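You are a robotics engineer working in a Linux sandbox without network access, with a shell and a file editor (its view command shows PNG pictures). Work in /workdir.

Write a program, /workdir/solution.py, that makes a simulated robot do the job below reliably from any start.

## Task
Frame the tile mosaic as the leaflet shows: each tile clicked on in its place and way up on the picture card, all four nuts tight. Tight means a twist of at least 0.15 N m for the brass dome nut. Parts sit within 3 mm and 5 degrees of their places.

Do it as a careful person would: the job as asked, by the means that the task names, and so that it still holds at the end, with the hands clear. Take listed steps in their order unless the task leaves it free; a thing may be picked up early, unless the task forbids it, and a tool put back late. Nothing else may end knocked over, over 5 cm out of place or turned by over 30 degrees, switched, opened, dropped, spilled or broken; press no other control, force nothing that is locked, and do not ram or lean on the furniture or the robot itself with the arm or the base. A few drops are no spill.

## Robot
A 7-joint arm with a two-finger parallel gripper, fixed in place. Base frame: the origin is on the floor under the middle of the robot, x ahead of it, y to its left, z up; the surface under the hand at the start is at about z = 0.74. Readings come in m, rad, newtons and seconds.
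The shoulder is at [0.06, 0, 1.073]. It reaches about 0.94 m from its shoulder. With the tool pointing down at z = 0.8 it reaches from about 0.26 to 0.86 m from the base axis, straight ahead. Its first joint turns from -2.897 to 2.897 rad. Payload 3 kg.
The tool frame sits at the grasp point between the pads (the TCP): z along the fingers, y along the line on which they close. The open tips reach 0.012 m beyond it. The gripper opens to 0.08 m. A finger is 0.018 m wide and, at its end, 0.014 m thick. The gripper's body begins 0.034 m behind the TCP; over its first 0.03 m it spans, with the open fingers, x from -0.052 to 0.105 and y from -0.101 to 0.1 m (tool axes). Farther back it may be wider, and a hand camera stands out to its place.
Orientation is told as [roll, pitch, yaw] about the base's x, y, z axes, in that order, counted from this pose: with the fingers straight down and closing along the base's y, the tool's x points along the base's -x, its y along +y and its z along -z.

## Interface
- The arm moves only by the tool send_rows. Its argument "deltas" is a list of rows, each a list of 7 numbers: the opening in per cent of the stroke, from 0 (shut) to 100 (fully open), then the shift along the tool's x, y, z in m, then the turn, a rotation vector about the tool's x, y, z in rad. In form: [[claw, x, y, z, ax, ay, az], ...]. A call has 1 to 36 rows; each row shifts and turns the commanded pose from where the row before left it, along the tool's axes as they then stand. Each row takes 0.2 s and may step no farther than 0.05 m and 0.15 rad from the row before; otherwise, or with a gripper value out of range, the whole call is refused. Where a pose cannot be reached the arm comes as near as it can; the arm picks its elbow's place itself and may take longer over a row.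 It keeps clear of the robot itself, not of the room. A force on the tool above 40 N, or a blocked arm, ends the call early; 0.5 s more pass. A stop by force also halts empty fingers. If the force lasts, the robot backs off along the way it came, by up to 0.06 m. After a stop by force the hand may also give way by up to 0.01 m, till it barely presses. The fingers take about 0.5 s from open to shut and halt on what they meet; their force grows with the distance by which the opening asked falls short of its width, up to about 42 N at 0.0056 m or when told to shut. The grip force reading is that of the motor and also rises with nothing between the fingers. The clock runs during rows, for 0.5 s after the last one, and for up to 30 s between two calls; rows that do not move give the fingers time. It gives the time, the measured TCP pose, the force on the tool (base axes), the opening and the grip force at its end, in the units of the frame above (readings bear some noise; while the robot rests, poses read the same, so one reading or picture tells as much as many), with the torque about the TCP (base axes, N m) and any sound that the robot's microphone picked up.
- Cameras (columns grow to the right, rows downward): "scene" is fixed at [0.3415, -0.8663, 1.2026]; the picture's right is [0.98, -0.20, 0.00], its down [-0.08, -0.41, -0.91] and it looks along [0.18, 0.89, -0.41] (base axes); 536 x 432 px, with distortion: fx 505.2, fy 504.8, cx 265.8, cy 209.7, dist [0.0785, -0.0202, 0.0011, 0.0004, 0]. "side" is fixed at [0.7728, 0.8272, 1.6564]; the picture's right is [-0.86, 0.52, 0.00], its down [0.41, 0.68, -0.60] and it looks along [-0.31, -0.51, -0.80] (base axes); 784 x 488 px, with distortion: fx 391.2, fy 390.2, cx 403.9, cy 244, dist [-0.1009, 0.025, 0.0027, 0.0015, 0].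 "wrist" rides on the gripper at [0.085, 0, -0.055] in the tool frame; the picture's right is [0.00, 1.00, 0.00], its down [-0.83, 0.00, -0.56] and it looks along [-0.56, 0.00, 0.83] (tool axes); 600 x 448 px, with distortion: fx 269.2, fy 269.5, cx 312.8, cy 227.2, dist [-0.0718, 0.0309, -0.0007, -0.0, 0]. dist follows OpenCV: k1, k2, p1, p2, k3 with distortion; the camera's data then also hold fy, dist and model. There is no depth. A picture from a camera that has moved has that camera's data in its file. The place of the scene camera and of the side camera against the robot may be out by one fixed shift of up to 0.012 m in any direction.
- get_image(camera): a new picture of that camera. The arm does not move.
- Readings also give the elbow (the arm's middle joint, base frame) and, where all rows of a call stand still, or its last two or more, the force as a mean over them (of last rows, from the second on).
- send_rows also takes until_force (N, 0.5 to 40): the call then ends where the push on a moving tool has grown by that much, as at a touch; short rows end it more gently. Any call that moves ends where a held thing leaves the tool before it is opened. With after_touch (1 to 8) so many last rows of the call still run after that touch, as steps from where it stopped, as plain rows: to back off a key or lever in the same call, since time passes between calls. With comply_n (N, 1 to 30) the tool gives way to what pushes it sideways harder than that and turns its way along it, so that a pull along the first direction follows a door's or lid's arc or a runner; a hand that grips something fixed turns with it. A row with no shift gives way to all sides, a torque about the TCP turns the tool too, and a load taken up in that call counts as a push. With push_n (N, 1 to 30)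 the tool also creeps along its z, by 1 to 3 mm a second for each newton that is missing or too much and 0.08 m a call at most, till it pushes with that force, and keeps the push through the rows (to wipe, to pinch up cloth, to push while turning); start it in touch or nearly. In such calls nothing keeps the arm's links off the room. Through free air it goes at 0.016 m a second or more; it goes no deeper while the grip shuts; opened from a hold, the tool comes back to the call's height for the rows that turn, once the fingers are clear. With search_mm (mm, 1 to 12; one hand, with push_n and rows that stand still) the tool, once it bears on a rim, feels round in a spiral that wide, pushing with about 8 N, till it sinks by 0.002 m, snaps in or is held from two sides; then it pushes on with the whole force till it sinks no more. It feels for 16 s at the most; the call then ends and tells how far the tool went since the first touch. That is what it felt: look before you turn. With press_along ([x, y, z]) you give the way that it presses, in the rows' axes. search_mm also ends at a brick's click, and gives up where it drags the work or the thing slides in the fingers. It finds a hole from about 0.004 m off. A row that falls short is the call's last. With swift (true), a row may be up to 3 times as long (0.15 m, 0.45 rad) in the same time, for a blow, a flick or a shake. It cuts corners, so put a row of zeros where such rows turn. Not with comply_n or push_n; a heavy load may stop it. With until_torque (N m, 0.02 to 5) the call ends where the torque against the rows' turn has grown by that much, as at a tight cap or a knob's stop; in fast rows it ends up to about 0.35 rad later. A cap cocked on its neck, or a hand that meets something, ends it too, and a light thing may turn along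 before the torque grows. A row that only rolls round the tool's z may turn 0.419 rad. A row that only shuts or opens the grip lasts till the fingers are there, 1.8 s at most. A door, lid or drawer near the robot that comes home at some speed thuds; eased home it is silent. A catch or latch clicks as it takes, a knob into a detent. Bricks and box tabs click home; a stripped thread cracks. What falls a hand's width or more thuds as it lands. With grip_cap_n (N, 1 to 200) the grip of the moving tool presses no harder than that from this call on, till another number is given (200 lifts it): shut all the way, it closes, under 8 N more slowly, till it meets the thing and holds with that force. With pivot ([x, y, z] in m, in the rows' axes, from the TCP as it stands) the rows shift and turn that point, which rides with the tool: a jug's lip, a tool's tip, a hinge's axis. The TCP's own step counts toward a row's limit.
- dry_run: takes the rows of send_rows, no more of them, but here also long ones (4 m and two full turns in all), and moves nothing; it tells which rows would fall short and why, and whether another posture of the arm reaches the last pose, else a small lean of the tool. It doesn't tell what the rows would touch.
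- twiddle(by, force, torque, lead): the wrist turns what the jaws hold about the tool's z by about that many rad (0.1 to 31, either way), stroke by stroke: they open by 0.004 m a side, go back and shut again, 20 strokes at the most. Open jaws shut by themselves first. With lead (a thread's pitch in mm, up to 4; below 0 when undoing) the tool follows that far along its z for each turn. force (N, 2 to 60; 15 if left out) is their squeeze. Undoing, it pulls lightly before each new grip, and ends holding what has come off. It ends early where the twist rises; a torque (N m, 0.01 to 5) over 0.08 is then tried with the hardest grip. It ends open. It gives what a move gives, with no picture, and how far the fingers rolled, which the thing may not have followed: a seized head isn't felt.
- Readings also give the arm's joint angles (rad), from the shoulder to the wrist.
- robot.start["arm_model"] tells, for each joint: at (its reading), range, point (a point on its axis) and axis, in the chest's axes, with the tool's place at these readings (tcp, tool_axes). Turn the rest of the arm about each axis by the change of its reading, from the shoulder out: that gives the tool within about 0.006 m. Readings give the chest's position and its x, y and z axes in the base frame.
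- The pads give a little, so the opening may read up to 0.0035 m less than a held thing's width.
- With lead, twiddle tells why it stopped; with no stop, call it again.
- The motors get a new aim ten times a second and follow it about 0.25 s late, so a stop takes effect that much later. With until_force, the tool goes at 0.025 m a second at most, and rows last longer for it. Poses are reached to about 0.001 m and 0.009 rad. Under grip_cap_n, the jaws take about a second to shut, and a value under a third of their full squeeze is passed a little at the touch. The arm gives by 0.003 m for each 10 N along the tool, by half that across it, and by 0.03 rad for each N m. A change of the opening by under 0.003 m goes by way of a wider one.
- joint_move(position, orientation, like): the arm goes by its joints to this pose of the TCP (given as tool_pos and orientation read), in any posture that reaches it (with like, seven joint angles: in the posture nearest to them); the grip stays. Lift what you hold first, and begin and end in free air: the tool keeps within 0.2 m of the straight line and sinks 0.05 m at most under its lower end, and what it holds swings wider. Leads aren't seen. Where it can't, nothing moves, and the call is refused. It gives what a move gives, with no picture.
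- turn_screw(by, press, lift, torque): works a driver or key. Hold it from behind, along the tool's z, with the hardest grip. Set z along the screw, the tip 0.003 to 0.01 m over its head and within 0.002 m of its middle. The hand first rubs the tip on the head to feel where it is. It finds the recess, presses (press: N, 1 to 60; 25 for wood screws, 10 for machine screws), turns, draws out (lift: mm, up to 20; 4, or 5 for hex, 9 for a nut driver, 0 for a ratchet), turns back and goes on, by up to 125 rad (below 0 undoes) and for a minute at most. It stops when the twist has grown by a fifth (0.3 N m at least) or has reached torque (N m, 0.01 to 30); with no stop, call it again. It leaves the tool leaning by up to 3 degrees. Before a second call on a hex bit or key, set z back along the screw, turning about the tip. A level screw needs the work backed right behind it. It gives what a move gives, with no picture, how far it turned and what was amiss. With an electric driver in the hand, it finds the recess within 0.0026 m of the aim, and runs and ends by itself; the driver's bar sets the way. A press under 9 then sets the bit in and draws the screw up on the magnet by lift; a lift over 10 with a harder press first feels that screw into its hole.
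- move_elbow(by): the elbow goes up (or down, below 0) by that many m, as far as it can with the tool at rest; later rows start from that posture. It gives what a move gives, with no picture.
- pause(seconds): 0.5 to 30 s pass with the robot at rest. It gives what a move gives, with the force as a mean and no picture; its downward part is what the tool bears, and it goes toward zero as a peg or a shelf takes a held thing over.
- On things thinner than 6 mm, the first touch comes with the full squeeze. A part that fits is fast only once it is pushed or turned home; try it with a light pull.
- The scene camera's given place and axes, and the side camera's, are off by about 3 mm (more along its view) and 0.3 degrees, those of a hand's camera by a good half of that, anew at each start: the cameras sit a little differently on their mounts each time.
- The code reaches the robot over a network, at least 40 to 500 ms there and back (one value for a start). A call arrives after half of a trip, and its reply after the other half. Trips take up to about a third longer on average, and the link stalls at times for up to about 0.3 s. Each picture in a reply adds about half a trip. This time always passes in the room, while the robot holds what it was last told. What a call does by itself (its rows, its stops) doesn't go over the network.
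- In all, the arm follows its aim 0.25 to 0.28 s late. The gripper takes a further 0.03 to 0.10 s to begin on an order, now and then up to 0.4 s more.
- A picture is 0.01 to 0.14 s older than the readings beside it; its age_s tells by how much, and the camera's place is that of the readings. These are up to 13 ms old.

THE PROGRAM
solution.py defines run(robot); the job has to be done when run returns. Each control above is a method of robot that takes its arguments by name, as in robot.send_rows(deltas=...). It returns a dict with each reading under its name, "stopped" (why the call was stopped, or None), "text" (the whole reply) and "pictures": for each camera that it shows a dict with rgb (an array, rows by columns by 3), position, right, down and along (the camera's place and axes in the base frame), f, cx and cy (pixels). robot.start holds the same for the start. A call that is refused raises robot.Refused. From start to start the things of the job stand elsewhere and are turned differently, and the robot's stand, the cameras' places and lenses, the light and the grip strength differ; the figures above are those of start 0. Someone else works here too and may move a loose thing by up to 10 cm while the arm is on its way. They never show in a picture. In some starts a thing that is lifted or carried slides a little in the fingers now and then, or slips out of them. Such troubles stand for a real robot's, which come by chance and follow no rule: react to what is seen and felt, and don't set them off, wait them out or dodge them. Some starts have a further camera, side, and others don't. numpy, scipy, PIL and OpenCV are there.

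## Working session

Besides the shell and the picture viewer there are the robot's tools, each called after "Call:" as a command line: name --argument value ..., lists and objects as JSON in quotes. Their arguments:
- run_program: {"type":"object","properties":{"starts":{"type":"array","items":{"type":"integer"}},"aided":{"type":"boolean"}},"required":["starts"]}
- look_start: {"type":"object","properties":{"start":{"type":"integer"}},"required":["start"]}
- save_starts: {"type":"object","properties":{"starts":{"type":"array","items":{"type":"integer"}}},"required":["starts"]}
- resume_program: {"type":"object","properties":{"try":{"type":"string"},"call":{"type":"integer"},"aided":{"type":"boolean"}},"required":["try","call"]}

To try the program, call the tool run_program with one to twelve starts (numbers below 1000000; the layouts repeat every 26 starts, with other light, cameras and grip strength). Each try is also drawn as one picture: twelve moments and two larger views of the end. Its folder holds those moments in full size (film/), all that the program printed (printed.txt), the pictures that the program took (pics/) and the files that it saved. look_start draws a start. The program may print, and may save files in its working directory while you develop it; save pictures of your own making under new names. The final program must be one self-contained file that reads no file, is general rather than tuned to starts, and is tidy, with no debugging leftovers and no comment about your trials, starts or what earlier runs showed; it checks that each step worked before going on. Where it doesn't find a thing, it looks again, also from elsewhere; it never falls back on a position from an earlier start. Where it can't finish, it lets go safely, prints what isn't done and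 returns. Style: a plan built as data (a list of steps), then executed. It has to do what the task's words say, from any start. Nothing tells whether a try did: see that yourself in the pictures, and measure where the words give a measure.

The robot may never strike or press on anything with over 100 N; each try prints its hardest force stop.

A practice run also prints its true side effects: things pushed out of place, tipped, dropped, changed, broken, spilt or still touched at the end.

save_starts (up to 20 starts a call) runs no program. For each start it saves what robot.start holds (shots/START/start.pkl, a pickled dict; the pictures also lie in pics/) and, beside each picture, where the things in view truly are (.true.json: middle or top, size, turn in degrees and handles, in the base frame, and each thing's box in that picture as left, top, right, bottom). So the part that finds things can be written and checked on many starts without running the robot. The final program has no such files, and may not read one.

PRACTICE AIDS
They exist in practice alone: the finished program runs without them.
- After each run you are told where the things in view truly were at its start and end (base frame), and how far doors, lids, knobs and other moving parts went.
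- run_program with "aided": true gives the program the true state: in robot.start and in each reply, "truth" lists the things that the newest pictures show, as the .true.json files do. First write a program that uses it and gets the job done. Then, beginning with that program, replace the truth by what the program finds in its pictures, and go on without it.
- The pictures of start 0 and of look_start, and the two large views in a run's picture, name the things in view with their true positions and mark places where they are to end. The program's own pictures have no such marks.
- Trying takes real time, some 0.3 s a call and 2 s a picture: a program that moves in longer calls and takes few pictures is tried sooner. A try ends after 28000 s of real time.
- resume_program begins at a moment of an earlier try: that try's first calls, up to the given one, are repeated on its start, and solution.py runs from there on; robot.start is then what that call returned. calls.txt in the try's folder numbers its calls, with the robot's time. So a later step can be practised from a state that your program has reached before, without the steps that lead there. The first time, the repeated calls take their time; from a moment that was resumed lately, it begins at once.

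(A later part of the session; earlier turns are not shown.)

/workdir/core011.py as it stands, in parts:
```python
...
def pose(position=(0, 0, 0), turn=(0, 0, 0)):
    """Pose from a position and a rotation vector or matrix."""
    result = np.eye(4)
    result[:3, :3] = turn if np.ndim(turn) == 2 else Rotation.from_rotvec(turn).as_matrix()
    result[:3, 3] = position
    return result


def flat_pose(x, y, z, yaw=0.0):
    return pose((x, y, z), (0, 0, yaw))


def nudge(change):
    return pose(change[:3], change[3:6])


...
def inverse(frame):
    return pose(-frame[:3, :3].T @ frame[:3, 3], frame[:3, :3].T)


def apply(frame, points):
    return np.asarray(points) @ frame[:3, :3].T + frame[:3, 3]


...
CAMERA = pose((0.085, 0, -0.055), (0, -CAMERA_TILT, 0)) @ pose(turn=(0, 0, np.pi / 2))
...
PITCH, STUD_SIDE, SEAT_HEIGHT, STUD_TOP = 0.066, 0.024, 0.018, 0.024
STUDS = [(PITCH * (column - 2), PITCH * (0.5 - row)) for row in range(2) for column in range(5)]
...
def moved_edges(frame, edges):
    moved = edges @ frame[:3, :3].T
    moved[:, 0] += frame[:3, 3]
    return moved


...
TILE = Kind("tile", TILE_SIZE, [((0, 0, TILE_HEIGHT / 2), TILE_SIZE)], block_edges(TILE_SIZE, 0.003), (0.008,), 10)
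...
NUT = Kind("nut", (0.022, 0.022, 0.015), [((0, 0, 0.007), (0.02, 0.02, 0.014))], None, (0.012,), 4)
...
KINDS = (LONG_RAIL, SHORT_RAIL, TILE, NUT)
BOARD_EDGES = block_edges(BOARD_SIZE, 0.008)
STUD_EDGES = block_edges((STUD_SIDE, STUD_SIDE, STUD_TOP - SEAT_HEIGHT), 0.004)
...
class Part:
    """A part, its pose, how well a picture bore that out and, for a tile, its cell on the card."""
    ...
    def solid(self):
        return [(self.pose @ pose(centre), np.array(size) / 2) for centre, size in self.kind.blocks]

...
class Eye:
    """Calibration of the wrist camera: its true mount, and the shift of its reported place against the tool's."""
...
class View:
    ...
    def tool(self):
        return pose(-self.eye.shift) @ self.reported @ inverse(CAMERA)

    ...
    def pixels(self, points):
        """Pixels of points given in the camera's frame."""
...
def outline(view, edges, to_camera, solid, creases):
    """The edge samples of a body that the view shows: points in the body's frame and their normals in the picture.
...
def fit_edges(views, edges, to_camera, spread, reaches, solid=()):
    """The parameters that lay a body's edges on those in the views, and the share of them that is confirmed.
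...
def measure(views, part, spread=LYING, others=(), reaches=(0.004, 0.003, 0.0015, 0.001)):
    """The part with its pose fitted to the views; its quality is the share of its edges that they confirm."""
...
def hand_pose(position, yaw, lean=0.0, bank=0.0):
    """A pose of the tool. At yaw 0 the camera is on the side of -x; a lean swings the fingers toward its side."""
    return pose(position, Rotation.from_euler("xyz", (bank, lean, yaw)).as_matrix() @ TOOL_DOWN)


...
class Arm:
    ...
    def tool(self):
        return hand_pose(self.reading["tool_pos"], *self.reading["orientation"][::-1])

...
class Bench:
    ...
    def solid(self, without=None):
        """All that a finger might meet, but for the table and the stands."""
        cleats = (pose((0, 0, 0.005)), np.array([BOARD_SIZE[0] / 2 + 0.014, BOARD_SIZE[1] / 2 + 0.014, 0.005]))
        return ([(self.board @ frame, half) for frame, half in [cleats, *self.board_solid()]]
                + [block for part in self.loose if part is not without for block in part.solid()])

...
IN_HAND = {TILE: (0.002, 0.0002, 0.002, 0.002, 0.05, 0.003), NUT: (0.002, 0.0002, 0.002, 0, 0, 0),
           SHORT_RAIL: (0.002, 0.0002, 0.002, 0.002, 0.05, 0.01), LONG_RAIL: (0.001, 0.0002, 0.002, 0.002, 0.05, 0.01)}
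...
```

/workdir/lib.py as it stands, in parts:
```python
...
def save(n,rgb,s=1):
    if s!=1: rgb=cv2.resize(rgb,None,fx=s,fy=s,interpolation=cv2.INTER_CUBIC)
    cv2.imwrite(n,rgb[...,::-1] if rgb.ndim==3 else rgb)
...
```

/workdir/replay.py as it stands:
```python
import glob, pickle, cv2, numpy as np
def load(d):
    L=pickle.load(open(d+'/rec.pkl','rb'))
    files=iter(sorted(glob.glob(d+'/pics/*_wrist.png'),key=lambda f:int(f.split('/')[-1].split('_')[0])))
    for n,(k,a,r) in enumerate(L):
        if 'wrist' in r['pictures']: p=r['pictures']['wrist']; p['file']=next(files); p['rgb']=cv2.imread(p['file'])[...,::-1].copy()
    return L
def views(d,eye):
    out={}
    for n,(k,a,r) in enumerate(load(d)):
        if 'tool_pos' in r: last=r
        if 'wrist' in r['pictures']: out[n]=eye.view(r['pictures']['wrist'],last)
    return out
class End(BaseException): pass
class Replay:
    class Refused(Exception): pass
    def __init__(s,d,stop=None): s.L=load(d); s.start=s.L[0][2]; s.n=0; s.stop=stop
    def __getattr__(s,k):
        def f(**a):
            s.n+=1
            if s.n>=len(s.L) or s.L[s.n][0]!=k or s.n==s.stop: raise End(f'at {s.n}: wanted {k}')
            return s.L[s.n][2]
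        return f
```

Call:
resume_program --try "runs/011_start26" --call 326 --aided true

```text
start 26: the program ran to its end; ended at 1236 s after 274 calls; force stops 1, the hardest at 40 N; side effects: none; picture: runs/013_start26/film.png
truly, at the start (base frame, m): long frame rail middle [0.423, 0.177, 0.75], turned -90.0 degrees; short frame rail middle [0.634, 0.407, 0.75], turned -6.0 degrees; long frame rail middle [0.472, 0.103, 0.75], turned -88.0 degrees; short frame rail middle [0.676, -0.102, 0.75], turned -8.0 degrees; brass dome nut middle [0.394, 0.599, 0.747], turned -141.0 degrees; brass dome nut middle [0.412, 0.55, 0.747], turned 152.0 degrees; brass dome nut middle [0.424, -0.22, 0.747], turned 51.0 degrees; brass dome nut middle [0.522, -0.273, 0.747], turned -130.0 degrees; red poured tile middle [0.601, -0.4, 0.746], turned 86.0 degrees; orange poured tile middle [0.638, 0.499, 0.746], turned 60.0 degrees; yellow poured tile middle [0.629, -0.263, 0.746], turned -139.0 degrees; green poured tile middle [0.485, 0.423, 0.746], turned 4.0 degrees; teal poured tile middle [0.624, 0.662, 0.746], turned 58.0 degrees; purple poured tile middle [0.492, -0.154, 0.746], turned -62.0 degrees; pink poured tile middle [0.517, 0.626, 0.746], turned -124.0 degrees; white poured tile middle [0.432, -0.35, 0.746], turned -155.0 degrees
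truly, at the end (base frame, m): long frame rail middle [0.54, 0.148, 0.762], turned -90.0 degrees; short frame rail middle [0.625, 0.332, 0.763], turned 0.0 degrees; long frame rail middle [0.71, 0.149, 0.762], turned -90.0 degrees; short frame rail middle [0.626, -0.036, 0.762], turned 0.0 degrees; brass dome nut middle [0.394, 0.599, 0.747], turned -141.0 degrees; brass dome nut middle [0.54, 0.333, 0.779], turned 78.0 degrees; brass dome nut middle [0.424, -0.22, 0.747], turned 51.0 degrees; brass dome nut middle [0.522, -0.273, 0.747], turned -130.0 degrees; red poured tile middle [0.658, 0.281, 0.764], turned -90.0 degrees; orange poured tile middle [0.658, 0.215, 0.764], turned -90.0 degrees; yellow poured tile middle [0.658, 0.149, 0.764], turned -90.0 degrees; green poured tile middle [0.659, 0.083, 0.764], turned -90.0 degrees; teal poured tile middle [0.659, 0.017, 0.764], turned -90.0 degrees; purple poured tile middle [0.592, 0.281, 0.765], turned -90.0 degrees; pink poured tile middle [0.592, 0.215, 0.764], turned -90.0 degrees; white poured tile middle [0.592, 0.149, 0.764], turned -90.0 degrees
```

```bash
cd /workdir; grep '^[PT] ' runs/013_start26/log.txt | cut -c1-170; grep until_torque runs/013_start26/log.txt | sed 's/sum=\[[^]]*\]//' | cut -c1-200
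```

```text
P stop [ -58.9057 -122.5845   20.2599] [-0.0085 -1.      0.14  ] 0.0 31.6
P push [ -59.2057 -122.5849   19.8599] [ 1.3945 -2.8778  1.88  ] 0.0 31.4
P stop [ -60.006  -122.3862   19.0599] [ 0.0706 -0.3799  0.09  ] 0.0 31.6
P push [ -60.006  -122.3862   19.0599] [ 1.246  -3.8881  1.23  ] 0.0 31.3
P stop [ -60.2058 -122.4865   16.7599] [ 0.13   -0.0098  0.11  ] 0.0 31.9
P push [ -60.206  -122.3865   16.8599] [ 1.1062 -4.0183  1.17  ] 0.0 31.1
P stop [ -59.6057 -122.5856   14.6599] [-0.2797 -0.1704 -0.05  ] 0.0 31.8
P push [ -59.6058 -122.4856   14.6599] [ 0.8559 -3.7987  1.53  ] 0.0 31.6
P stop [ -59.1058 -122.4848   13.4599] [-0.9283 -1.0814  0.18  ] 0.0 31.3
P push [ -59.1058 -122.4848   13.4599] [-1.1286 -0.9317  0.31  ] 0.0 31.4
P before [ -59.9046 -123.286    14.6599] [-0.0501  0.0899 -0.3   ] 0.0 32.0
P open 200 [ -60.3004 -125.9866   15.6599] [ 0.3908 -6.9694  3.55  ] 0.0052 0.0
P rest [ -60.3004 -125.9866   15.6599] [-0.097  -8.3802  4.01  ] 0.0052 0.0
P before [ -59.9044 -123.386    15.0599] [-0.0996 -0.2702  0.19  ] 0.0002 33.1
P open 2 [ -60.1996 -126.4865   15.0599] [ 0.6157 -3.7091  2.89  ] 0.006 0.1
P rest [ -60.1995 -126.5865   15.0599] [-0.5185 -0.9908 -0.04  ] 0.0057 0.1
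T 0 -2.471 [-0.01, -0.01, 0.03] [156.0] []
T 1 -2.573 [-0.05, 0.01, -0.04] [150.0] []
T 2 -2.674 [0.0, 0.0, -0.05] [144.0] []
T 3 -2.773 [-0.03, -0.01, -0.04] [138.0] []
T 4 -2.873 [0.0, 0.0, -0.01] [133.0] []
T 5 -2.974 [0.04, -0.02, 0.02] [127.0] []
T 6 -3.068 [0.03, -0.04, 0.02] [121.0] []
T 7 3.112 [0.13, 0.0, 0.02] [115.0] []
T 8 3.013 [0.02, 0.01, 0.02] [110.0] []
T 9 2.915 [0.06, 0.0, -0.05] [104.0] []
T 10 2.815 [0.17, 0.1, 0.06] [99.0] []
T 11 2.714 [0.12, 0.0, 0.03] [97.0] []
T 12 2.615 [0.07, 0.04, 0.0] [97.0] []
T 13 2.511 [0.13, 0.06, -0.02] [97.0] []
T 14 2.414 [0.28, 0.09, 0.01] [95.0] []
T 15 2.312 [0.3, 0.11, 0.13] [90.0] []
T 16 2.217 [0.3, 0.17, 0.02] [86.0] []
T 17 2.115 [0.27, 0.11, 0.11] [84.0] []
T 18 2.016 [0.23, 0.1, 0.04] [84.0] []
T 19 1.914 [0.18, 0.08, 0.12] [84.0] []
T 20 1.815 [0.05, 0.06, -0.05] [84.0] []
T 21 1.715 [0.23, 0.15, 0.0] [84.0] []
T 22 1.616 [0.21, 0.17, 0.16] [83.0] []
T 23 1.516 [0.24, 0.23, 0.08] [82.0] []
T 24 1.414 [0.15, 0.18, 0.13] [82.0] []
T 25 1.318 [0.01, -0.01, -0.01] [82.0] []
T 26 1.213 [0.13, 0.11, -0.06] [82.0] []
T 27 1.119 [0.33, 0.17, 0.15] [81.0] []
T 28 1.018 [0.31, 0.21, 0.14] [81.0] []
T 29 0.918 [0.27, 0.18, 0.22] [80.0] []
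T 30 0.813 [0.09, 0.1, 0.0] [80.0] []
T 31 0.719 [0.04, 0.09, 0.07] [80.0] []
T 32 0.62 [0.21, 0.15, 0.13] [80.0] []
T 33 0.52 [0.43, 0.33, 0.24] [79.0] []
T 34 0.421 [0.29, 0.16, 0.13] [79.0] []
T 35 0.322 [0.2, 0.04, 0.12] [79.0] []
T 36 0.22 [0.17, 0.08, 0.12] [79.0] []
T 37 0.115 [0.09, 0.02, 0.01] [79.0] []
T 38 0.017 [0.29, 0.2, 0.11] [78.0] []
T 39 -0.078 [0.32, 0.19, 0.18] [78.0] []
  [73] send until_torque=0.1 n=16 claw=0.0  | t 899.8 [0.5387, 0.3326, 0.7919] [0.0, -0.002, -0.9] F [0.0, 3.1, 0.3] M [0.0, 0.0, 0.0] w 0.0213  
  [78] send until_torque=0.1 n=16 claw=0.0  | t 917.5 [0.5394, 0.3321, 0.7921] [0.004, 0.002, -0.903] F [1.5, 4.7, 0.2] M [0.02, 0.03, -0.02] w 0.0207  
  [83] send until_torque=0.1 n=16 claw=0.0  | t 935.5 [0.5392, 0.3325, 0.7924] [-0.002, 0.002, -0.893] F [-1.3, 1.0, -0.5] M [-0.01, 0.05, -0.01] w 0.0208  
  [88] send until_torque=0.1 n=16 claw=0.0  | t 953.0 [0.5394, 0.3324, 0.7927] [0.0, -0.005, -0.899] F [1.0, 0.7, -0.4] M [0.0, 0.06, 0.05] w 0.0207  
  [93] send until_torque=0.1 n=16 claw=0.0  | t 971.1 [0.5386, 0.3326, 0.7881] [0.002, -0.002, -0.902] F [1.0, 3.4, 0.5] M [-0.04, 0.0, -0.03] w 0.0209  
  [98] send until_torque=0.1 n=16 claw=0.0  | t 989.6 [0.5393, 0.3322, 0.7887] [0.0, 0.0, -0.892] F [-0.6, -0.6, -0.8] M [0.05, -0.02, 0.01] w 0.0208  
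  [103] send until_torque=0.1 n=16 claw=0.0  | t 1007.4 [0.5394, 0.3323, 0.7877] [0.001, 0.003, -0.894] F [-1.3, 0.0, 0.0] M [0.02, 0.04, 0.01] w 0.0206  
  [108] send until_torque=0.1 n=13 claw=0.0  | t 1024.9 [0.539, 0.3323, 0.7889] [-0.002, 0.0, 0.005] F [-0.4, 0.3, 0.6] M [-0.01, 0.03, 0.01] w 0.0211  
```

```bash
cd /workdir && tail -1 runs/013_start26/log.txt; ls -l --time-style=full-iso x3.py runs/013_start26/film.png x2.py runs/012_start26/film.png | cut -c30-; grep '^  \[\(6[4-9]\|7[0-9]\)\]' runs/013_start26/log.txt | cut -c1-200; python3 - <<'E'
import pickle
L=pickle.load(open('runs/013_start26/rec.pkl','rb'))
print([L[n][2].get('grip_force') for n in (60,61,62,72,73,112,113,114)])
E
```

```text
real 484.79185914993286
415 1970-01-01 00:00:00.000000000 +0000 runs/012_start26/film.png
061 1970-01-01 00:00:00.000000000 +0000 runs/013_start26/film.png
116 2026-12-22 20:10:52.484864714 +0000 x2.py
013 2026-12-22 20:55:52.993341014 +0000 x3.py
  [64] send n=6 claw=0.0 sum=[ -0.1   0.2 -62. ] | t 877.7 [0.411, 0.5502, 0.8167] [0.005, -0.001, 2.265] F [0.5, 0.2, -0.3] M [0.0, 0.02, -0.01] w 0.0208  
  [65] send n=10 claw=0.0 sum=[251.    4.1  -1. ] | t 880.7 [0.5417, 0.3347, 0.8177] [-0.002, 0.002, 1.925] F [0.31, -0.29, -0.41] M [0.03, -0.05, -0.02] w 0.0208  
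  [66] get_image
  [67] send n=3 claw=0.0 sum=[ 0.9  3.1 18.2] | t 883.1 [0.5389, 0.3328, 0.7988] [0.002, -0.005, 1.925] F [-0.35, 0.3, -0.58] M [0.02, 0.03, 0.02] w 0.0208  
  [68] send until_force=4 n=13 claw=0.0 sum=[ 0.1 -0.  12. ] | t 886.0 [0.5381, 0.3325, 0.7934] [0.0, -0.003, 1.925] F [0.8, 0.4, -2.3] M [-0.03, -0.01, 0.01] w 0.0205 stopped in row 10: the force on 
  [69] send n=1 claw=29.0 sum=[0. 0. 0.] | t 887.5 [0.5394, 0.3319, 0.7944] [0.0, -0.003, 1.925] F [-0.22, 0.53, -0.58] M [0.0, 0.0, -0.02] w 0.0296  
  [70] send n=19 claw=29.0 sum=[-0.1 -0.3  1. ] | t 892.3 [0.5386, 0.3315, 0.7925] [-0.002, -0.003, -2.379] F [0.1, 0.16, -0.05] M [0.01, -0.03, -0.01] w 0.0296  
  [71] send n=3 claw=29.0 sum=[ 1.1 -0.  -0.9] | t 894.0 [0.5393, 0.3326, 0.7927] [-0.002, -0.003, -2.379] F [0.28, -0.09, 0.02] M [-0.03, 0.01, 0.01] w 0.0296  
  [72] send grip_cap_n=25 n=1 claw=0.0 sum=[0. 0. 0.] | t 895.6 [0.5391, 0.3329, 0.7927] [-0.002, -0.002, -2.379] F [-0.32, 0.42, -0.13] M [0.01, 0.01, 0.01] w 0.0213  
  [73] send until_torque=0.1 n=16 claw=0.0 sum=[0.  0.  0.8] | t 899.8 [0.5387, 0.3326, 0.7919] [0.0, -0.002, -0.9] F [0.0, 3.1, 0.3] M [0.0, 0.0, 0.0] w 0.0213  
  [74] send n=1 claw=29.0 sum=[0. 0. 0.] | t 901.3 [0.5396, 0.3322, 0.793] [0.0, -0.001, -0.892] F [-0.18, 0.68, -0.9] M [-0.03, -0.03, 0.0] w 0.0291  
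  [75] send n=36 claw=29.0 sum=[0.  0.1 0.3] | t 909.7 [0.5391, 0.3318, 0.7926] [-0.003, 0.002, -2.86] F [0.0, -1.4, 0.0] M [0.0, -0.02, -0.02] w 0.0291  
  [76] send n=6 claw=29.0 sum=[-0. -0.  0.] | t 911.9 [0.5389, 0.332, 0.7928] [-0.002, 0.003, -2.382] F [-0.25, 0.17, 0.41] M [0.0, -0.04, 0.0] w 0.0291  
  [77] send grip_cap_n=25 n=1 claw=0.0 sum=[0. 0. 0.] | t 913.3 [0.5388, 0.3322, 0.7929] [-0.002, 0.003, -2.382] F [-0.01, 0.34, 0.09] M [-0.01, 0.02, -0.02] w 0.0208  
  [78] send until_torque=0.1 n=16 claw=0.0 sum=[0.  0.  0.8] | t 917.5 [0.5394, 0.3321, 0.7921] [0.004, 0.002, -0.903] F [1.5, 4.7, 0.2] M [0.02, 0.03, -0.02] w 0.0207  
  [79] send n=1 claw=29.0 sum=[0. 0. 0.] | t 919.0 [0.5392, 0.3318, 0.7922] [0.004, 0.002, -0.894] F [0.21, 0.51, 0.0] M [-0.01, -0.01, 0.01] w 0.0288  
[None, 0.0, 0.0, 24.0, 24.5, 41.5, 42.4, 41.8]
```

```bash
cd /workdir
cat > t10.py <<'E'
# shape calibration from held views
from replay import *
import lib, pickle, core011 as C
from core011 import *
np.set_printoptions(precision=2,suppress=True,linewidth=200)
states,held=pickle.load(open('s011.pkl','rb'))
eye=Eye(); V=views('runs/011_start26',eye); eye.mount=states[20]['mount']
def chamfered(edges,d):
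    e=edges.copy(); e[:,0]-=d*(e[:,2]+e[:,3]); return e
for d,top in ((0,0),(.0002,0),(.0003,0),(.0004,0),(.0003,1)):
    e=chamfered(TILE.edges,d)
    if top:
        m=(TILE.edges[:,0,2]>.0119)&(np.abs(TILE.edges[:,1,2])<.1); e[m,0]=TILE.edges[m,0]-.0006*(TILE.edges[m,2]+TILE.edges[m,3])*(1,1,0)
    R=[]
    for n,name,p0,p1,board,cell in held:
        if name!='tile': continue
        jaws=pose(p0[:3,3])
        ch,s=fit_edges([V[n]],e,lambda x,v: inverse(eye.mount)@jaws@nudge(x)@inverse(jaws)@p0,IN_HAND[TILE],(.0012,.0007,.0005))
        R.append(np.r_[ch*1e3,s])
    R=np.array(R); print(d,top,R.mean(0),R.std(0))
print(R)
ims=[]
for n,name,p0,p1,board,cell in held:
    if name=='nut' and n in (335,355,370):
        v=V[n]; S=6
        im=cv2.resize(v.rgb.astype(np.uint8),None,fx=S,fy=S,interpolation=cv2.INTER_CUBIC)
        tc=inverse(eye.mount)@p0
        pts,nrm=outline(v,None,tc,(),True)
        for u in v.pixels(apply(tc,pts)): cv2.circle(im,tuple(np.round((u+.5)*S-.5).astype(int)),2,(255,0,255),-1)
        ims.append(im[270*S:360*S,275*S:355*S]); print(p0[:3,3]*1e3)
lib.save('v/a.png',np.hstack(ims))
E
python3 t10.py
```

```text
0 0 [-1.12  0.17  0.37  0.05 -8.2  -0.06  0.83] [ 0.25  0.07  0.26  0.25 11.45  0.73  0.08]
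0.0002 0 [ -0.49   0.17  -0.23  -0.02 -10.89   0.01   0.89] [0.35 0.07 0.28 0.24 8.86 0.73 0.04]
0.0003 0 [ -0.12   0.17  -0.55   0.03 -12.14  -0.04   0.91] [0.34 0.07 0.26 0.18 7.73 0.63 0.04]
0.0004 0 [  0.26   0.17  -0.89   0.1  -12.79  -0.13   0.93] [0.33 0.07 0.26 0.17 7.14 0.57 0.05]
0.0003 1 [ 0.23  0.17 -0.74  0.06 -7.2  -0.1   0.86] [ 0.3   0.04  0.37  0.27 10.43  0.88  0.09]
[[  0.43   0.21  -0.63  -0.19   1.24   1.09   0.89]
 [  0.23   0.19  -0.6    0.06   2.66  -0.17   0.88]
 [  0.07   0.2   -0.74  -0.19  -4.88   0.46   0.9 ]
 [  0.27   0.22  -0.96   0.27   2.67  -1.29   0.92]
 [  0.73   0.09  -1.59   0.59  -6.72  -0.95   0.98]
 [ -0.31   0.2   -0.25  -0.03 -28.11   0.31   0.74]
 [  0.36   0.12  -0.8    0.1    0.11  -0.79   0.99]
 [ -0.23   0.17  -0.4    0.25 -26.23  -0.8    0.73]
 [  0.52   0.18  -0.69   0.22  -8.54  -0.85   0.89]
 [  0.39   0.14  -1.11  -0.44   0.07   1.53   0.89]
 [  0.08   0.15  -0.34  -0.01 -11.47   0.37   0.71]]
[ 0.53  0.11 15.36]
[ 1.27  0.06 14.55]
[-0.16 -0.08 15.76]
```

View /workdir/v/a.png

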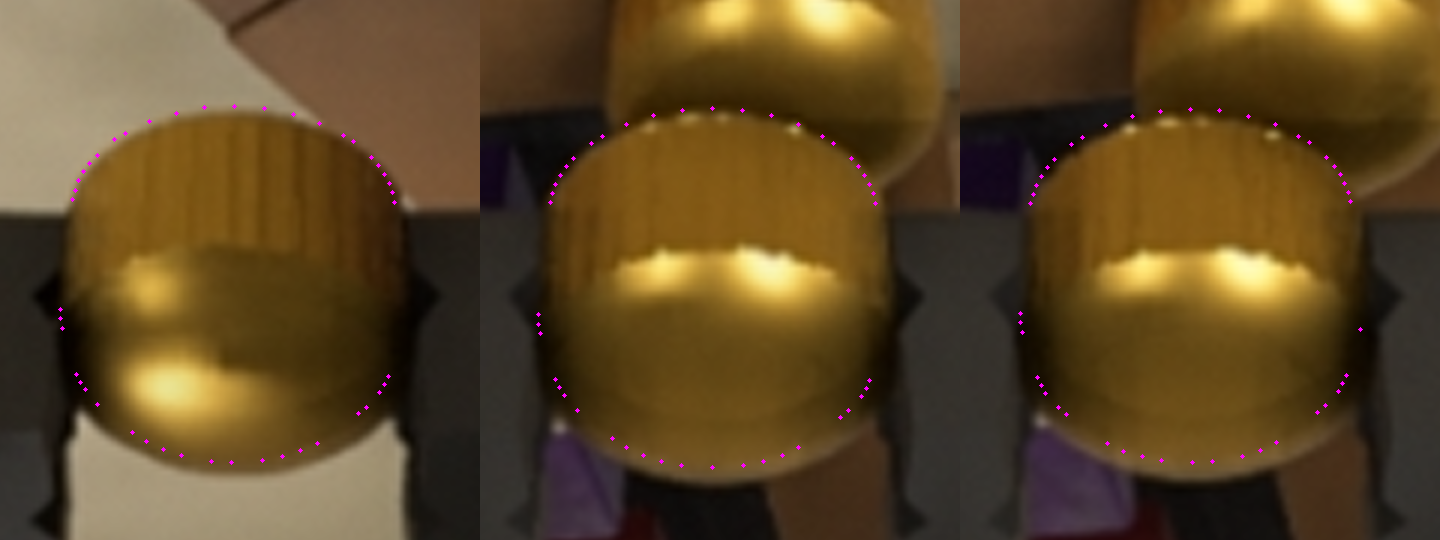

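```bash
cd /workdir && cat t4.py | head -40; cat > t11.py <<'E'
from replay import *
import lib, pickle, core011 as C
from core011 import *
np.set_printoptions(precision=2,suppress=True,linewidth=200)
states,held=pickle.load(open('s011.pkl','rb'))
eye=Eye(); V=views('runs/011_start26',eye); eye.mount=CAMERA
def ch(edges,d):
    e=edges.copy(); e[:,0]-=d*(e[:,2]+e[:,3]); return e
b0=states[2]['board']
print(sorted(V)[:8])
for db,ds in ((0,0),(.0003,0),(.0006,0),(0,.0002),(.0003,.0002),(.0003,.0004),(.0006,.0004)):
    E=np.vstack([ch(BOARD_EDGES,db)]+[moved_edges(pose((x,y,SEAT_HEIGHT)),ch(STUD_EDGES,ds)) for x,y in STUDS])
    c,s=fit_edges([V[n] for n in (4,6,8,10)],E,lambda x,v: inverse(v.tool@CAMERA@nudge(x[6:]))@b0@nudge(x),[0.004]*3+[0.0003,0.0003,0.01]+[0.002]*3+[0.004]*3,(0.005,0.003,0.002,0.0015,0.001,0.001))
    print(db,ds,(b0@nudge(c))[:3,3]*1e3,c[6:]*1e3,round(s,3))
eye.mount=states[20]['mount']
for d in (0,.0002,.0004,.0006):
    R=[]
    for n,name,p0,p1,board,cell in held:
        if 'rail' not in name: continue
        kind={k.name:k for k in KINDS}[name]; jaws=pose(p0[:3,3])
        c,s=fit_edges([V[n]],ch(kind.edges,d),lambda x,v: inverse(eye.mount)@jaws@nudge(x)@inverse(jaws)@p0,IN_HAND[kind],(.0012,.0007,.0005),Part(kind,np.eye(4)).solid())
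        R.append(np.r_[c*1e3,s])
    print(d,np.mean(R,0),np.std(R,0))
E
python3 t11.py
```

```text
from core import *
import lib,glob,pickle,time,replay
np.set_printoptions(precision=2,suppress=True,linewidth=200)
E=np.vstack([BOARD_EDGES]+[moved_edges(pose((x,y,SEAT_HEIGHT)),STUD_EDGES) for x,y in STUDS])
out={}; ims=[]
for d in sorted(glob.glob('runs/010*')):
    eye=Eye(); V=list(replay.views(d,eye).values()); t=time.time()
    b=spot_board(V[-8])
    x,s=fit_edges([V[-8]],E,lambda x,view: inverse(view.camera)@b@nudge(x),(.006,.006,.004,0,0,.03),(.006,.004,.003,.0015,.001)); b=b@nudge(x)
    x,s=fit_edges(V[-4:]+[V[-6]],E,lambda x,view: inverse(view.tool@CAMERA@nudge(x[6:]))@b@nudge(x),(.004,.004,.004,.002,.002,.01,.002,.002,.002,.004,.004,.004),(.005,.003,.002,.0015,.001,.001))
    b=b@nudge(x); eye.mount=CAMERA@nudge(x[6:])
    per=[fit_edges([v],E,lambda x,view: inverse(view.camera)@b@nudge(x),(.003,.003,.003,0,0,.01),(.002,.001,.001)) for v in V[-4:-1]]
    print(d[-2:],'z',round(b[2,3],4),'tilt',x[3:5]*1e3,'mount',(eye.mount[:3,3]-CAMERA[:3,3])*1e3,x[9:]*1e3,'sh',eye.shift*1e3,round(s,2),np.abs([p[0][[0,1,2,5]] for p in per]).max(0)*1e3,round(time.time()-t,1))
    out[d]=(b,eye.mount)
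    rgb,seen=V[-6].colours(plane(b,span(.45,.002),np.arange(0.3,0.06,-.002),0),.002); rgb=rgb.copy()
    for y in (.135,.175): rgb[int(round((.3-y)/.002)),::6]=(255,0,0)
    ims.append(rgb)
pickle.dump(out,open('cal.pkl','wb'))
lib.save('v/a.png',np.vstack([np.hstack(ims[i:i+3]) for i in range(0,12,3)]).astype(np.uint8))
[0, 2, 4, 6, 8, 10, 12, 14]
0 0 [625.13 149.85 739.59] [ 0.05 -0.67 -1.48  5.36 -1.55  1.29] 0.822
0.0003 0 [625.05 149.83 739.78] [ 0.   -0.53 -1.18  5.83 -1.4   1.55] 0.842
0.0006 0 [624.96 149.8  739.88] [ 0.   -0.49 -0.73  6.09 -1.45  2.11] 0.823
0 0.0002 [625.08 149.84 739.88] [ 0.11 -0.96 -1.59  4.22 -1.82  1.39] 0.884
0.0003 0.0002 [625.05 149.84 739.84] [ 0.09 -0.76 -1.15  5.4  -1.82  1.96] 0.892
0.0003 0.0004 [625.02 149.87 739.82] [ 0.07 -0.89 -0.98  5.25 -1.97  2.36] 0.903
0.0006 0.0004 [625.02 149.91 739.72] [-0.01 -0.84 -0.4   5.94 -1.79  2.82] 0.892
0 [-0.13  0.19  0.02  0.35 -1.69  0.75  0.85] [0.13 0.06 0.31 0.1  6.   1.69 0.05]
0.0002 [-0.09  0.2  -0.92  0.37  2.41  0.52  0.89] [0.12 0.04 0.15 0.07 2.72 1.83 0.05]
0.0004 [ 0.15  0.2  -1.9   0.36  6.84  0.73  0.89] [0.4  0.04 0.18 0.06 1.23 1.95 0.03]
0.0006 [ -0.45   0.02   0.93   0.05 -17.56   0.02   0.42] [ 0.5   0.03  1.09  0.07 18.85  0.78  0.42]
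```

```bash
cd /workdir && cat > t12.py <<'E'
from replay import *
import lib, pickle, core011 as C
from core011 import *
np.set_printoptions(precision=2,suppress=True,linewidth=200)
states,held=pickle.load(open('s011.pkl','rb'))
eye=Eye(); V=views('runs/011_start26',eye); eye.mount=CAMERA@nudge(np.array([.08,-.8,-1.07,5.3,-1.9,2.1])*1e-3)
def skin(r,h,p,b=.0004):
    t=np.linspace(0,np.pi/2,7)
    prof=[(r-b,0),(r,b)]+[(r*np.cos(a)**(2/p),h+(.015-h)*np.sin(a)**(2/p)) for a in t]
    return np.array([(r*np.cos(a),r*np.sin(a),z) for r,z in prof for a in np.linspace(0,2*np.pi,72,endpoint=False)]),prof
H=[h for h in held if h[1]=='nut' and h[0] in (335,355,370,386)]
pre={335:(328,(.4122,.55)),355:(max(n for n in V if n<355),(.3938,.599)),370:(max(n for n in V if n<370),(.466,.33)),386:(max(n for n in V if n<386),(.466,.33))}
L=load('runs/011_start26')
for r,h,p in ((.0108,.008,2),(.011,.009,2),(.011,.010,2),(.011,.011,2),(.0109,.010,2),(.0109,.009,2.3),(.0109,.0105,2),(.0108,.011,2),(.0108,.010,2)):
    C.NUT_SKIN,_=skin(r,h,p); R=[]
    for n,name,p0,p1,board,cell in H:
        m,xy=pre[n]
        f=measure([V[m]],Part(NUT,flat_pose(*xy,.7398)),reaches=(.004,.002,.001,.001))
        k=[i for i in range(m,n) if L[i][0]=='send_rows' and L[i][1]['deltas'][0][0]==0][0]
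        tool=hand_pose(L[k][2]['tool_pos'],*L[k][2]['orientation'][::-1])
        q=inverse(tool)@f.pose; q[1,3]=0
        jaws=pose(q[:3,3])
        c,s=fit_edges([V[n]],None,lambda x,v: inverse(eye.mount)@jaws@nudge(x)@inverse(jaws)@q,(.002,.0005,.002,0,0,0),(.002,.001,.0005))
        R.append(np.r_[c[:3]*1e3,s,f.quality,(f.pose[:2,3]-xy)*1e3])
    print(r,h,p,np.mean(R,0),np.std(R,0)[:3])
E
python3 t12.py
```

```text
0.0108 0.008 2 [ 2.37  0.11 -2.19  0.88  0.67  0.68 -0.01] [0.28 0.07 0.2 ]
0.011 0.009 2 [ 0.95  0.16 -0.89  0.94  0.99  0.92  0.01] [0.48 0.06 0.23]
0.011 0.01 2 [-0.24  0.18  0.08  0.9   0.99  0.77  0.07] [0.52 0.06 0.27]
0.011 0.011 2 [-1.39  0.2   1.05  0.91  0.99  0.59  0.1 ] [0.56 0.05 0.37]
0.0109 0.01 2 [ 0.22  0.17 -0.25  0.9   1.    0.76  0.08] [0.51 0.06 0.26]
0.0109 0.009 2.3 [ 0.44  0.16 -0.35  0.91  1.    0.82  0.05] [0.51 0.06 0.25]
0.0109 0.0105 2 [-0.35  0.18  0.21  0.9   1.    0.67  0.11] [0.56 0.06 0.3 ]
0.0108 0.011 2 [-0.53  0.19  0.4   0.88  1.    0.58  0.14] [0.6  0.04 0.36]
0.0108 0.01 2 [ 0.68  0.17 -0.6   0.9   0.99  0.74  0.09] [0.52 0.06 0.26]
```

```bash
cd /workdir && cat src/c_spot.py
```

```text
# ---------------------------------------------------------------- spotting things

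CELL = 0.002    # raster of the top-down resamplings


def box_mean(image, width, height=None):
    return cv2.blur(image, (int(width) | 1, int(height or width) | 1), borderType=cv2.BORDER_CONSTANT)


def disc(radius):
    return (np.hypot(*np.meshgrid(span(np.ceil(radius), 1), span(np.ceil(radius), 1))) <= radius).astype(np.uint8)


def peaks(score, floor, radius):
    """Rows and columns of the local maxima above the floor, best first."""
    score = score.copy()
    while score.max() > floor:
        row, column = np.unravel_index(score.argmax(), score.shape)
        yield row, column
        cv2.circle(score, (int(column), int(row)), int(radius), float(floor), -1)


def tint(rgb):
    """Colours as log red over green, log green over blue and log green."""
    logs = np.log(np.maximum(rgb, 0) + 8)
    return np.stack([logs[..., 0] - logs[..., 1], logs[..., 1] - logs[..., 2], logs[..., 1]], -1)


def spot_board(view):
    """The board's pose by its ten light studs, its y pointing away from the robot; None unless all are in sight."""
    step = 0.003
    xs, ys = view.camera[0, 3] + span(0.6, step), view.camera[1, 3] + span(0.6, step)
    points = plane(np.eye(4), xs, ys, TABLE_GUESS + STUD_TOP)
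    rgb, seen = view.colours(points, step)
    light = np.log(rgb.min(-1) + 8)
    inner, middle, outer = (box_mean(light, side) for side in (5, 9, 15))
    response = np.minimum(inner - (225 * outer - 81 * middle) / 144, 0.5) * seen
    response = cv2.dilate(response.astype(np.float32), disc(1))
    best, board = 0.2, None
    for yaw in np.radians(np.arange(0, 180, 1.5)):
        shifts = np.round(apply(flat_pose(0, 0, 0, yaw), np.c_[STUDS, np.zeros(10)]) / step).astype(int)
        layers = np.array([np.roll(response, (-dy, -dx), (0, 1)) for dx, dy, _ in shifts])
        score = np.minimum(layers.mean(0), 2 * layers.min(0)).astype(np.float32)
        score = cv2.blur(score, (3, 3))
        if score.max() > best:
            best = score.max()
            x, y, _ = points[np.unravel_index(score.argmax(), score.shape)]
            away = (x - SHOULDER[0]) * -np.sin(yaw) + y * np.cos(yaw) > 0
            board = flat_pose(x, y, TABLE_GUESS, yaw if away else yaw - np.pi)
    return board


def read_card(view):
    """The ten cells of the picture card as small upright images, row by row; None if its grey panel is not in sight."""
    side, rim = 33, 4
    panel = lattice(np.arange(2 * side) + 0.5, np.arange(5 * side) + 0.5).reshape(2 * side, 5 * side, 2)[..., ::-1]
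    from_middle = np.abs(panel % side - side / 2).max(-1)
    light = cv2.GaussianBlur(view.rgb.min(-1), (0, 0), 0.7)
    to_camera = view.camera[:3, :3]
    best, cells = 1.1, None
    for level in np.arange(50, 200, 8):
        dark = cv2.morphologyEx((light < level).astype(np.uint8), cv2.MORPH_OPEN, disc(1))
        for contour in cv2.findContours(dark, cv2.RETR_LIST, cv2.CHAIN_APPROX_NONE)[0]:
            if cv2.contourArea(contour) < 8000 or not view.shows(contour[:, 0]).all():
                continue
            rays = view.ray(contour[:, 0]) @ to_camera
            hull = cv2.convexHull((view.focal[0] * rays[:, :2] / rays[:, 2:]).astype(np.float32))
            corners = cv2.approxPolyDP(hull, 0.03 * cv2.arcLength(hull, True), True)[:, 0]
            if len(corners) != 4 or cv2.contourArea(corners) < 0.9 * cv2.contourArea(hull):
                continue
            corners = upright_corners(np.c_[corners / view.focal[0], np.ones(4)], to_camera)
            mapping = cv2.getPerspectiveTransform(np.float32([(0, 0), (5, 0), (5, 2), (0, 2)]) * side, corners)
            ideal = cv2.perspectiveTransform(panel.astype(np.float32), mapping)
            image = read_pixels(cv2.GaussianBlur(view.rgb, (0, 0), 0.6), view.pixels(np.dstack([ideal, np.ones(ideal.shape[:2])])))
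            gaps = (from_middle > side / 2 - rim + 1) & (box_mean(np.ones(from_middle.shape), 3) > 0.99)
            unlike = np.linalg.norm(tint(image) - np.median(tint(image)[gaps], axis=0), axis=-1)
            inside = (unlike * (from_middle < side / 2 - rim - 1)).reshape(2, side, 5, side).mean((1, 3))
            contrast = inside.min() / unlike[gaps].mean()
            if contrast > best:
                best = contrast
                cells = [image[r * side + rim:(r + 1) * side - rim, c * side + rim:(c + 1) * side - rim]
                         for r in range(2) for c in range(5)]
    return cells


def upright_corners(rays, to_base):
    """The four rays to an upright rectangle, as ideal picture points from its top left corner clockwise."""
    if np.cross(rays[1] - rays[0], rays[2] - rays[1])[2] < 0:
        rays = rays[::-1]
    heights = unit(rays @ to_base.T)[:, 2]
    first = np.argmax(heights + np.roll(heights, -1))
    return np.roll(rays, -first, axis=0)[:, :2].astype(np.float32)


class TileMatcher:
    """Compares patches of a top-down resampling with the card's cells, turned every way."""
    REACH = 16
    YAWS = np.radians(np.arange(0, 360, 6))
    HUE_SHARE = 0.45    # how much of a patch's mean colour counts beside its pattern

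    def __init__(self, cells):
        offsets = lattice(span(self.REACH, 1), span(self.REACH, 1))[:, ::-1]
        middle = (len(cells[0]) - 1) / 2
        masks, patterns = [], []
        for yaw in self.YAWS:
            local = offsets @ flat_pose(0, 0, 0, yaw)[:2, :2]
            mask = np.abs(local).max(1) < middle - 0.4
            turned = np.array([read_pixels(np.sqrt(cell), middle + local * (1, -1)) for cell in cells])
            means = turned[:, mask].mean(1, keepdims=True)
            masks.append(mask)
            patterns.append(((turned - means) * mask[:, None]).reshape(len(cells), -1))
        self.masks, self.patterns = np.float32(masks), np.float32(patterns)
        self.counts = self.masks.sum(1)
        self.hues = self.hue(np.array([np.sqrt(cell).mean((0, 1)) for cell in cells]))
        self.norms = np.sqrt((self.patterns ** 2).sum(2) / self.counts[:, None] + (self.hues ** 2).sum(1))

    def hue(self, colour):
        return self.HUE_SHARE * (colour - colour.mean(-1, keepdims=True))

    def compare(self, rgb, rows, columns):
        """Likeness, up to 1, of the patches round these raster points, by point, yaw and cell."""
        padded = np.pad(np.sqrt(np.maximum(rgb, 0)), [(self.REACH, self.REACH)] * 2 + [(0, 0)], "edge")
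        windows = np.lib.stride_tricks.sliding_window_view(padded, (2 * self.REACH + 1,) * 2, (0, 1))
        patches = windows[rows, columns].reshape(len(rows), 3, -1)
        means = (patches @ self.masks.T / self.counts).transpose(0, 2, 1)
        variance = (patches ** 2).sum(1) @ self.masks.T / self.counts - (means ** 2).sum(2)
        product = patches.transpose(0, 2, 1).reshape(len(rows), -1) @ self.patterns.reshape(-1, patches[0].size).T
        product = product.reshape(len(rows), len(self.YAWS), -1) / self.counts[:, None] + self.hue(means) @ self.hues.T
        norms = np.sqrt(np.maximum(variance, 0) + (self.hue(means) ** 2).sum(2) + 0.3)
        return product / norms[..., None] / self.norms

    def spot(self, rgb, allowed):
        """(row, column, yaw, likeness, cell) of every tile in the allowed part of the raster."""
        roots = np.sqrt(np.maximum(rgb, 0))
        busy = (box_mean(roots ** 2, 13) - box_mean(roots, 13) ** 2).sum(-1) > 1.0
        rows, columns = 2 * np.array(np.nonzero((busy & allowed)[::2, ::2]))
        score = np.zeros(allowed.shape, np.float32)
        for start in range(0, len(rows), 2000):
            chunk = rows[start:start + 2000], columns[start:start + 2000]
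            score[chunk] = self.compare(rgb, *chunk).max((1, 2))
        for row, column in peaks(score, 0.62, 18):
            near = np.clip(lattice(span(2, 1), span(2, 1)).astype(int) + (row, column), 0, np.array(score.shape) - 1)
            likeness = self.compare(rgb, *near.T)
            best, yaw, cell = np.unravel_index(likeness.argmax(), likeness.shape)
            yield *near[best], self.YAWS[yaw], likeness.max(), cell

    def contradicts(self, view, tile):
        """Whether the view plainly shows another tile at this one's pose, or shows it another way up."""
        steps = span(self.REACH * CELL, CELL)
        rgb, _ = view.colours(plane(tile.pose, steps, steps, TILE_HEIGHT), CELL)
        likeness = self.compare(rgb, [self.REACH], [self.REACH])[0]
        return likeness.max() > max(0.7, likeness[[-1, 0, 1], tile.cell].max() + 0.08)


def spot_rails(tints, seen):
    """(kind, row, column, yaw, score) of the brown bars in a raster of tints, taken against the table's."""
    brown = np.exp(-(((tints[..., 0] - 0.29) / 0.19) ** 2 + ((tints[..., 1] - 0.25) / 0.3) ** 2) ** 2)
    brown = np.float32(brown * (tints[..., 2] < -0.12) * seen)
    labels = cv2.connectedComponents(cv2.dilate(np.uint8(box_mean(brown, 5) > 0.6), disc(5)))[1]
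    for label in range(1, labels.max() + 1):
        spots = np.argwhere(labels == label)
        middle, reach = (spots.min(0) + spots.max(0)) / 2, int(np.hypot(*np.ptp(spots, axis=0)) / 2) + 10
        piece = brown * (labels == label)
        while piece.sum() > 500:
            found = best_bar(piece, np.float32(seen), middle, reach)
            if found[4] < 0.62:
                break
            yield found
            kind, row, column, yaw, _ = found
            bar = cv2.boxPoints(((float(column), float(row)), (kind.size[0] / CELL + 8, 17), float(np.degrees(yaw))))
            cv2.fillConvexPoly(piece, np.round(bar).astype(np.int32), 0)


def best_bar(brown, seen, middle, reach):
    best = (None, 0, 0, 0, 0)
    for yaw in np.radians(np.arange(0, 180, 1.5)):
        turn = flat_pose(0, 0, 0, yaw)[:2, :2]
        to_raster = np.c_[turn, middle[::-1] - turn @ (reach, reach)]
        level, sight = (cv2.warpAffine(image, to_raster, (2 * reach + 1,) * 2, flags=cv2.INTER_LINEAR | cv2.WARP_INVERSE_MAP)
                        for image in (brown, seen))
        beyond = box_mean(level + 1 - sight, 7, 7)
        core = cv2.GaussianBlur(level, (1, 17), 0, sigmaY=3)
        for kind in RAILS:
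            cells = kind.size[0] / CELL
            ends = np.maximum(*(np.roll(beyond, side * int(cells / 2 + 6), 1) for side in (1, -1)))
            score = box_mean(core, cells, 1) - 0.35 * ends + (0.06 if kind is LONG_RAIL else 0)
            if score.max() > best[4]:
                row, column = np.unravel_index(score.argmax(), score.shape)
                best = (kind, *(to_raster @ (column, row, 1))[::-1], yaw, score.max())
    return best


def spot_nuts(tints, allowed):
    """(row, column, score) of the brass discs in a raster of tints, taken against the table's."""
    brass = np.clip((tints[..., 1] - 0.2) / 0.3, 0, 1) * (tints[..., 0] > -0.1) * (tints[..., 0] < 0.45 * tints[..., 1])
    inner = np.pad(disc(5), 7).astype(np.float32)
    ring = (disc(12) - np.pad(disc(8), 4)).astype(np.float32)
    score = cv2.filter2D(np.float32(brass), -1, inner / inner.sum() - 2 * ring / ring.sum()) * allowed
    for row, column in peaks(score, 0.45, 9):
        yield row, column, score[row, column]
```

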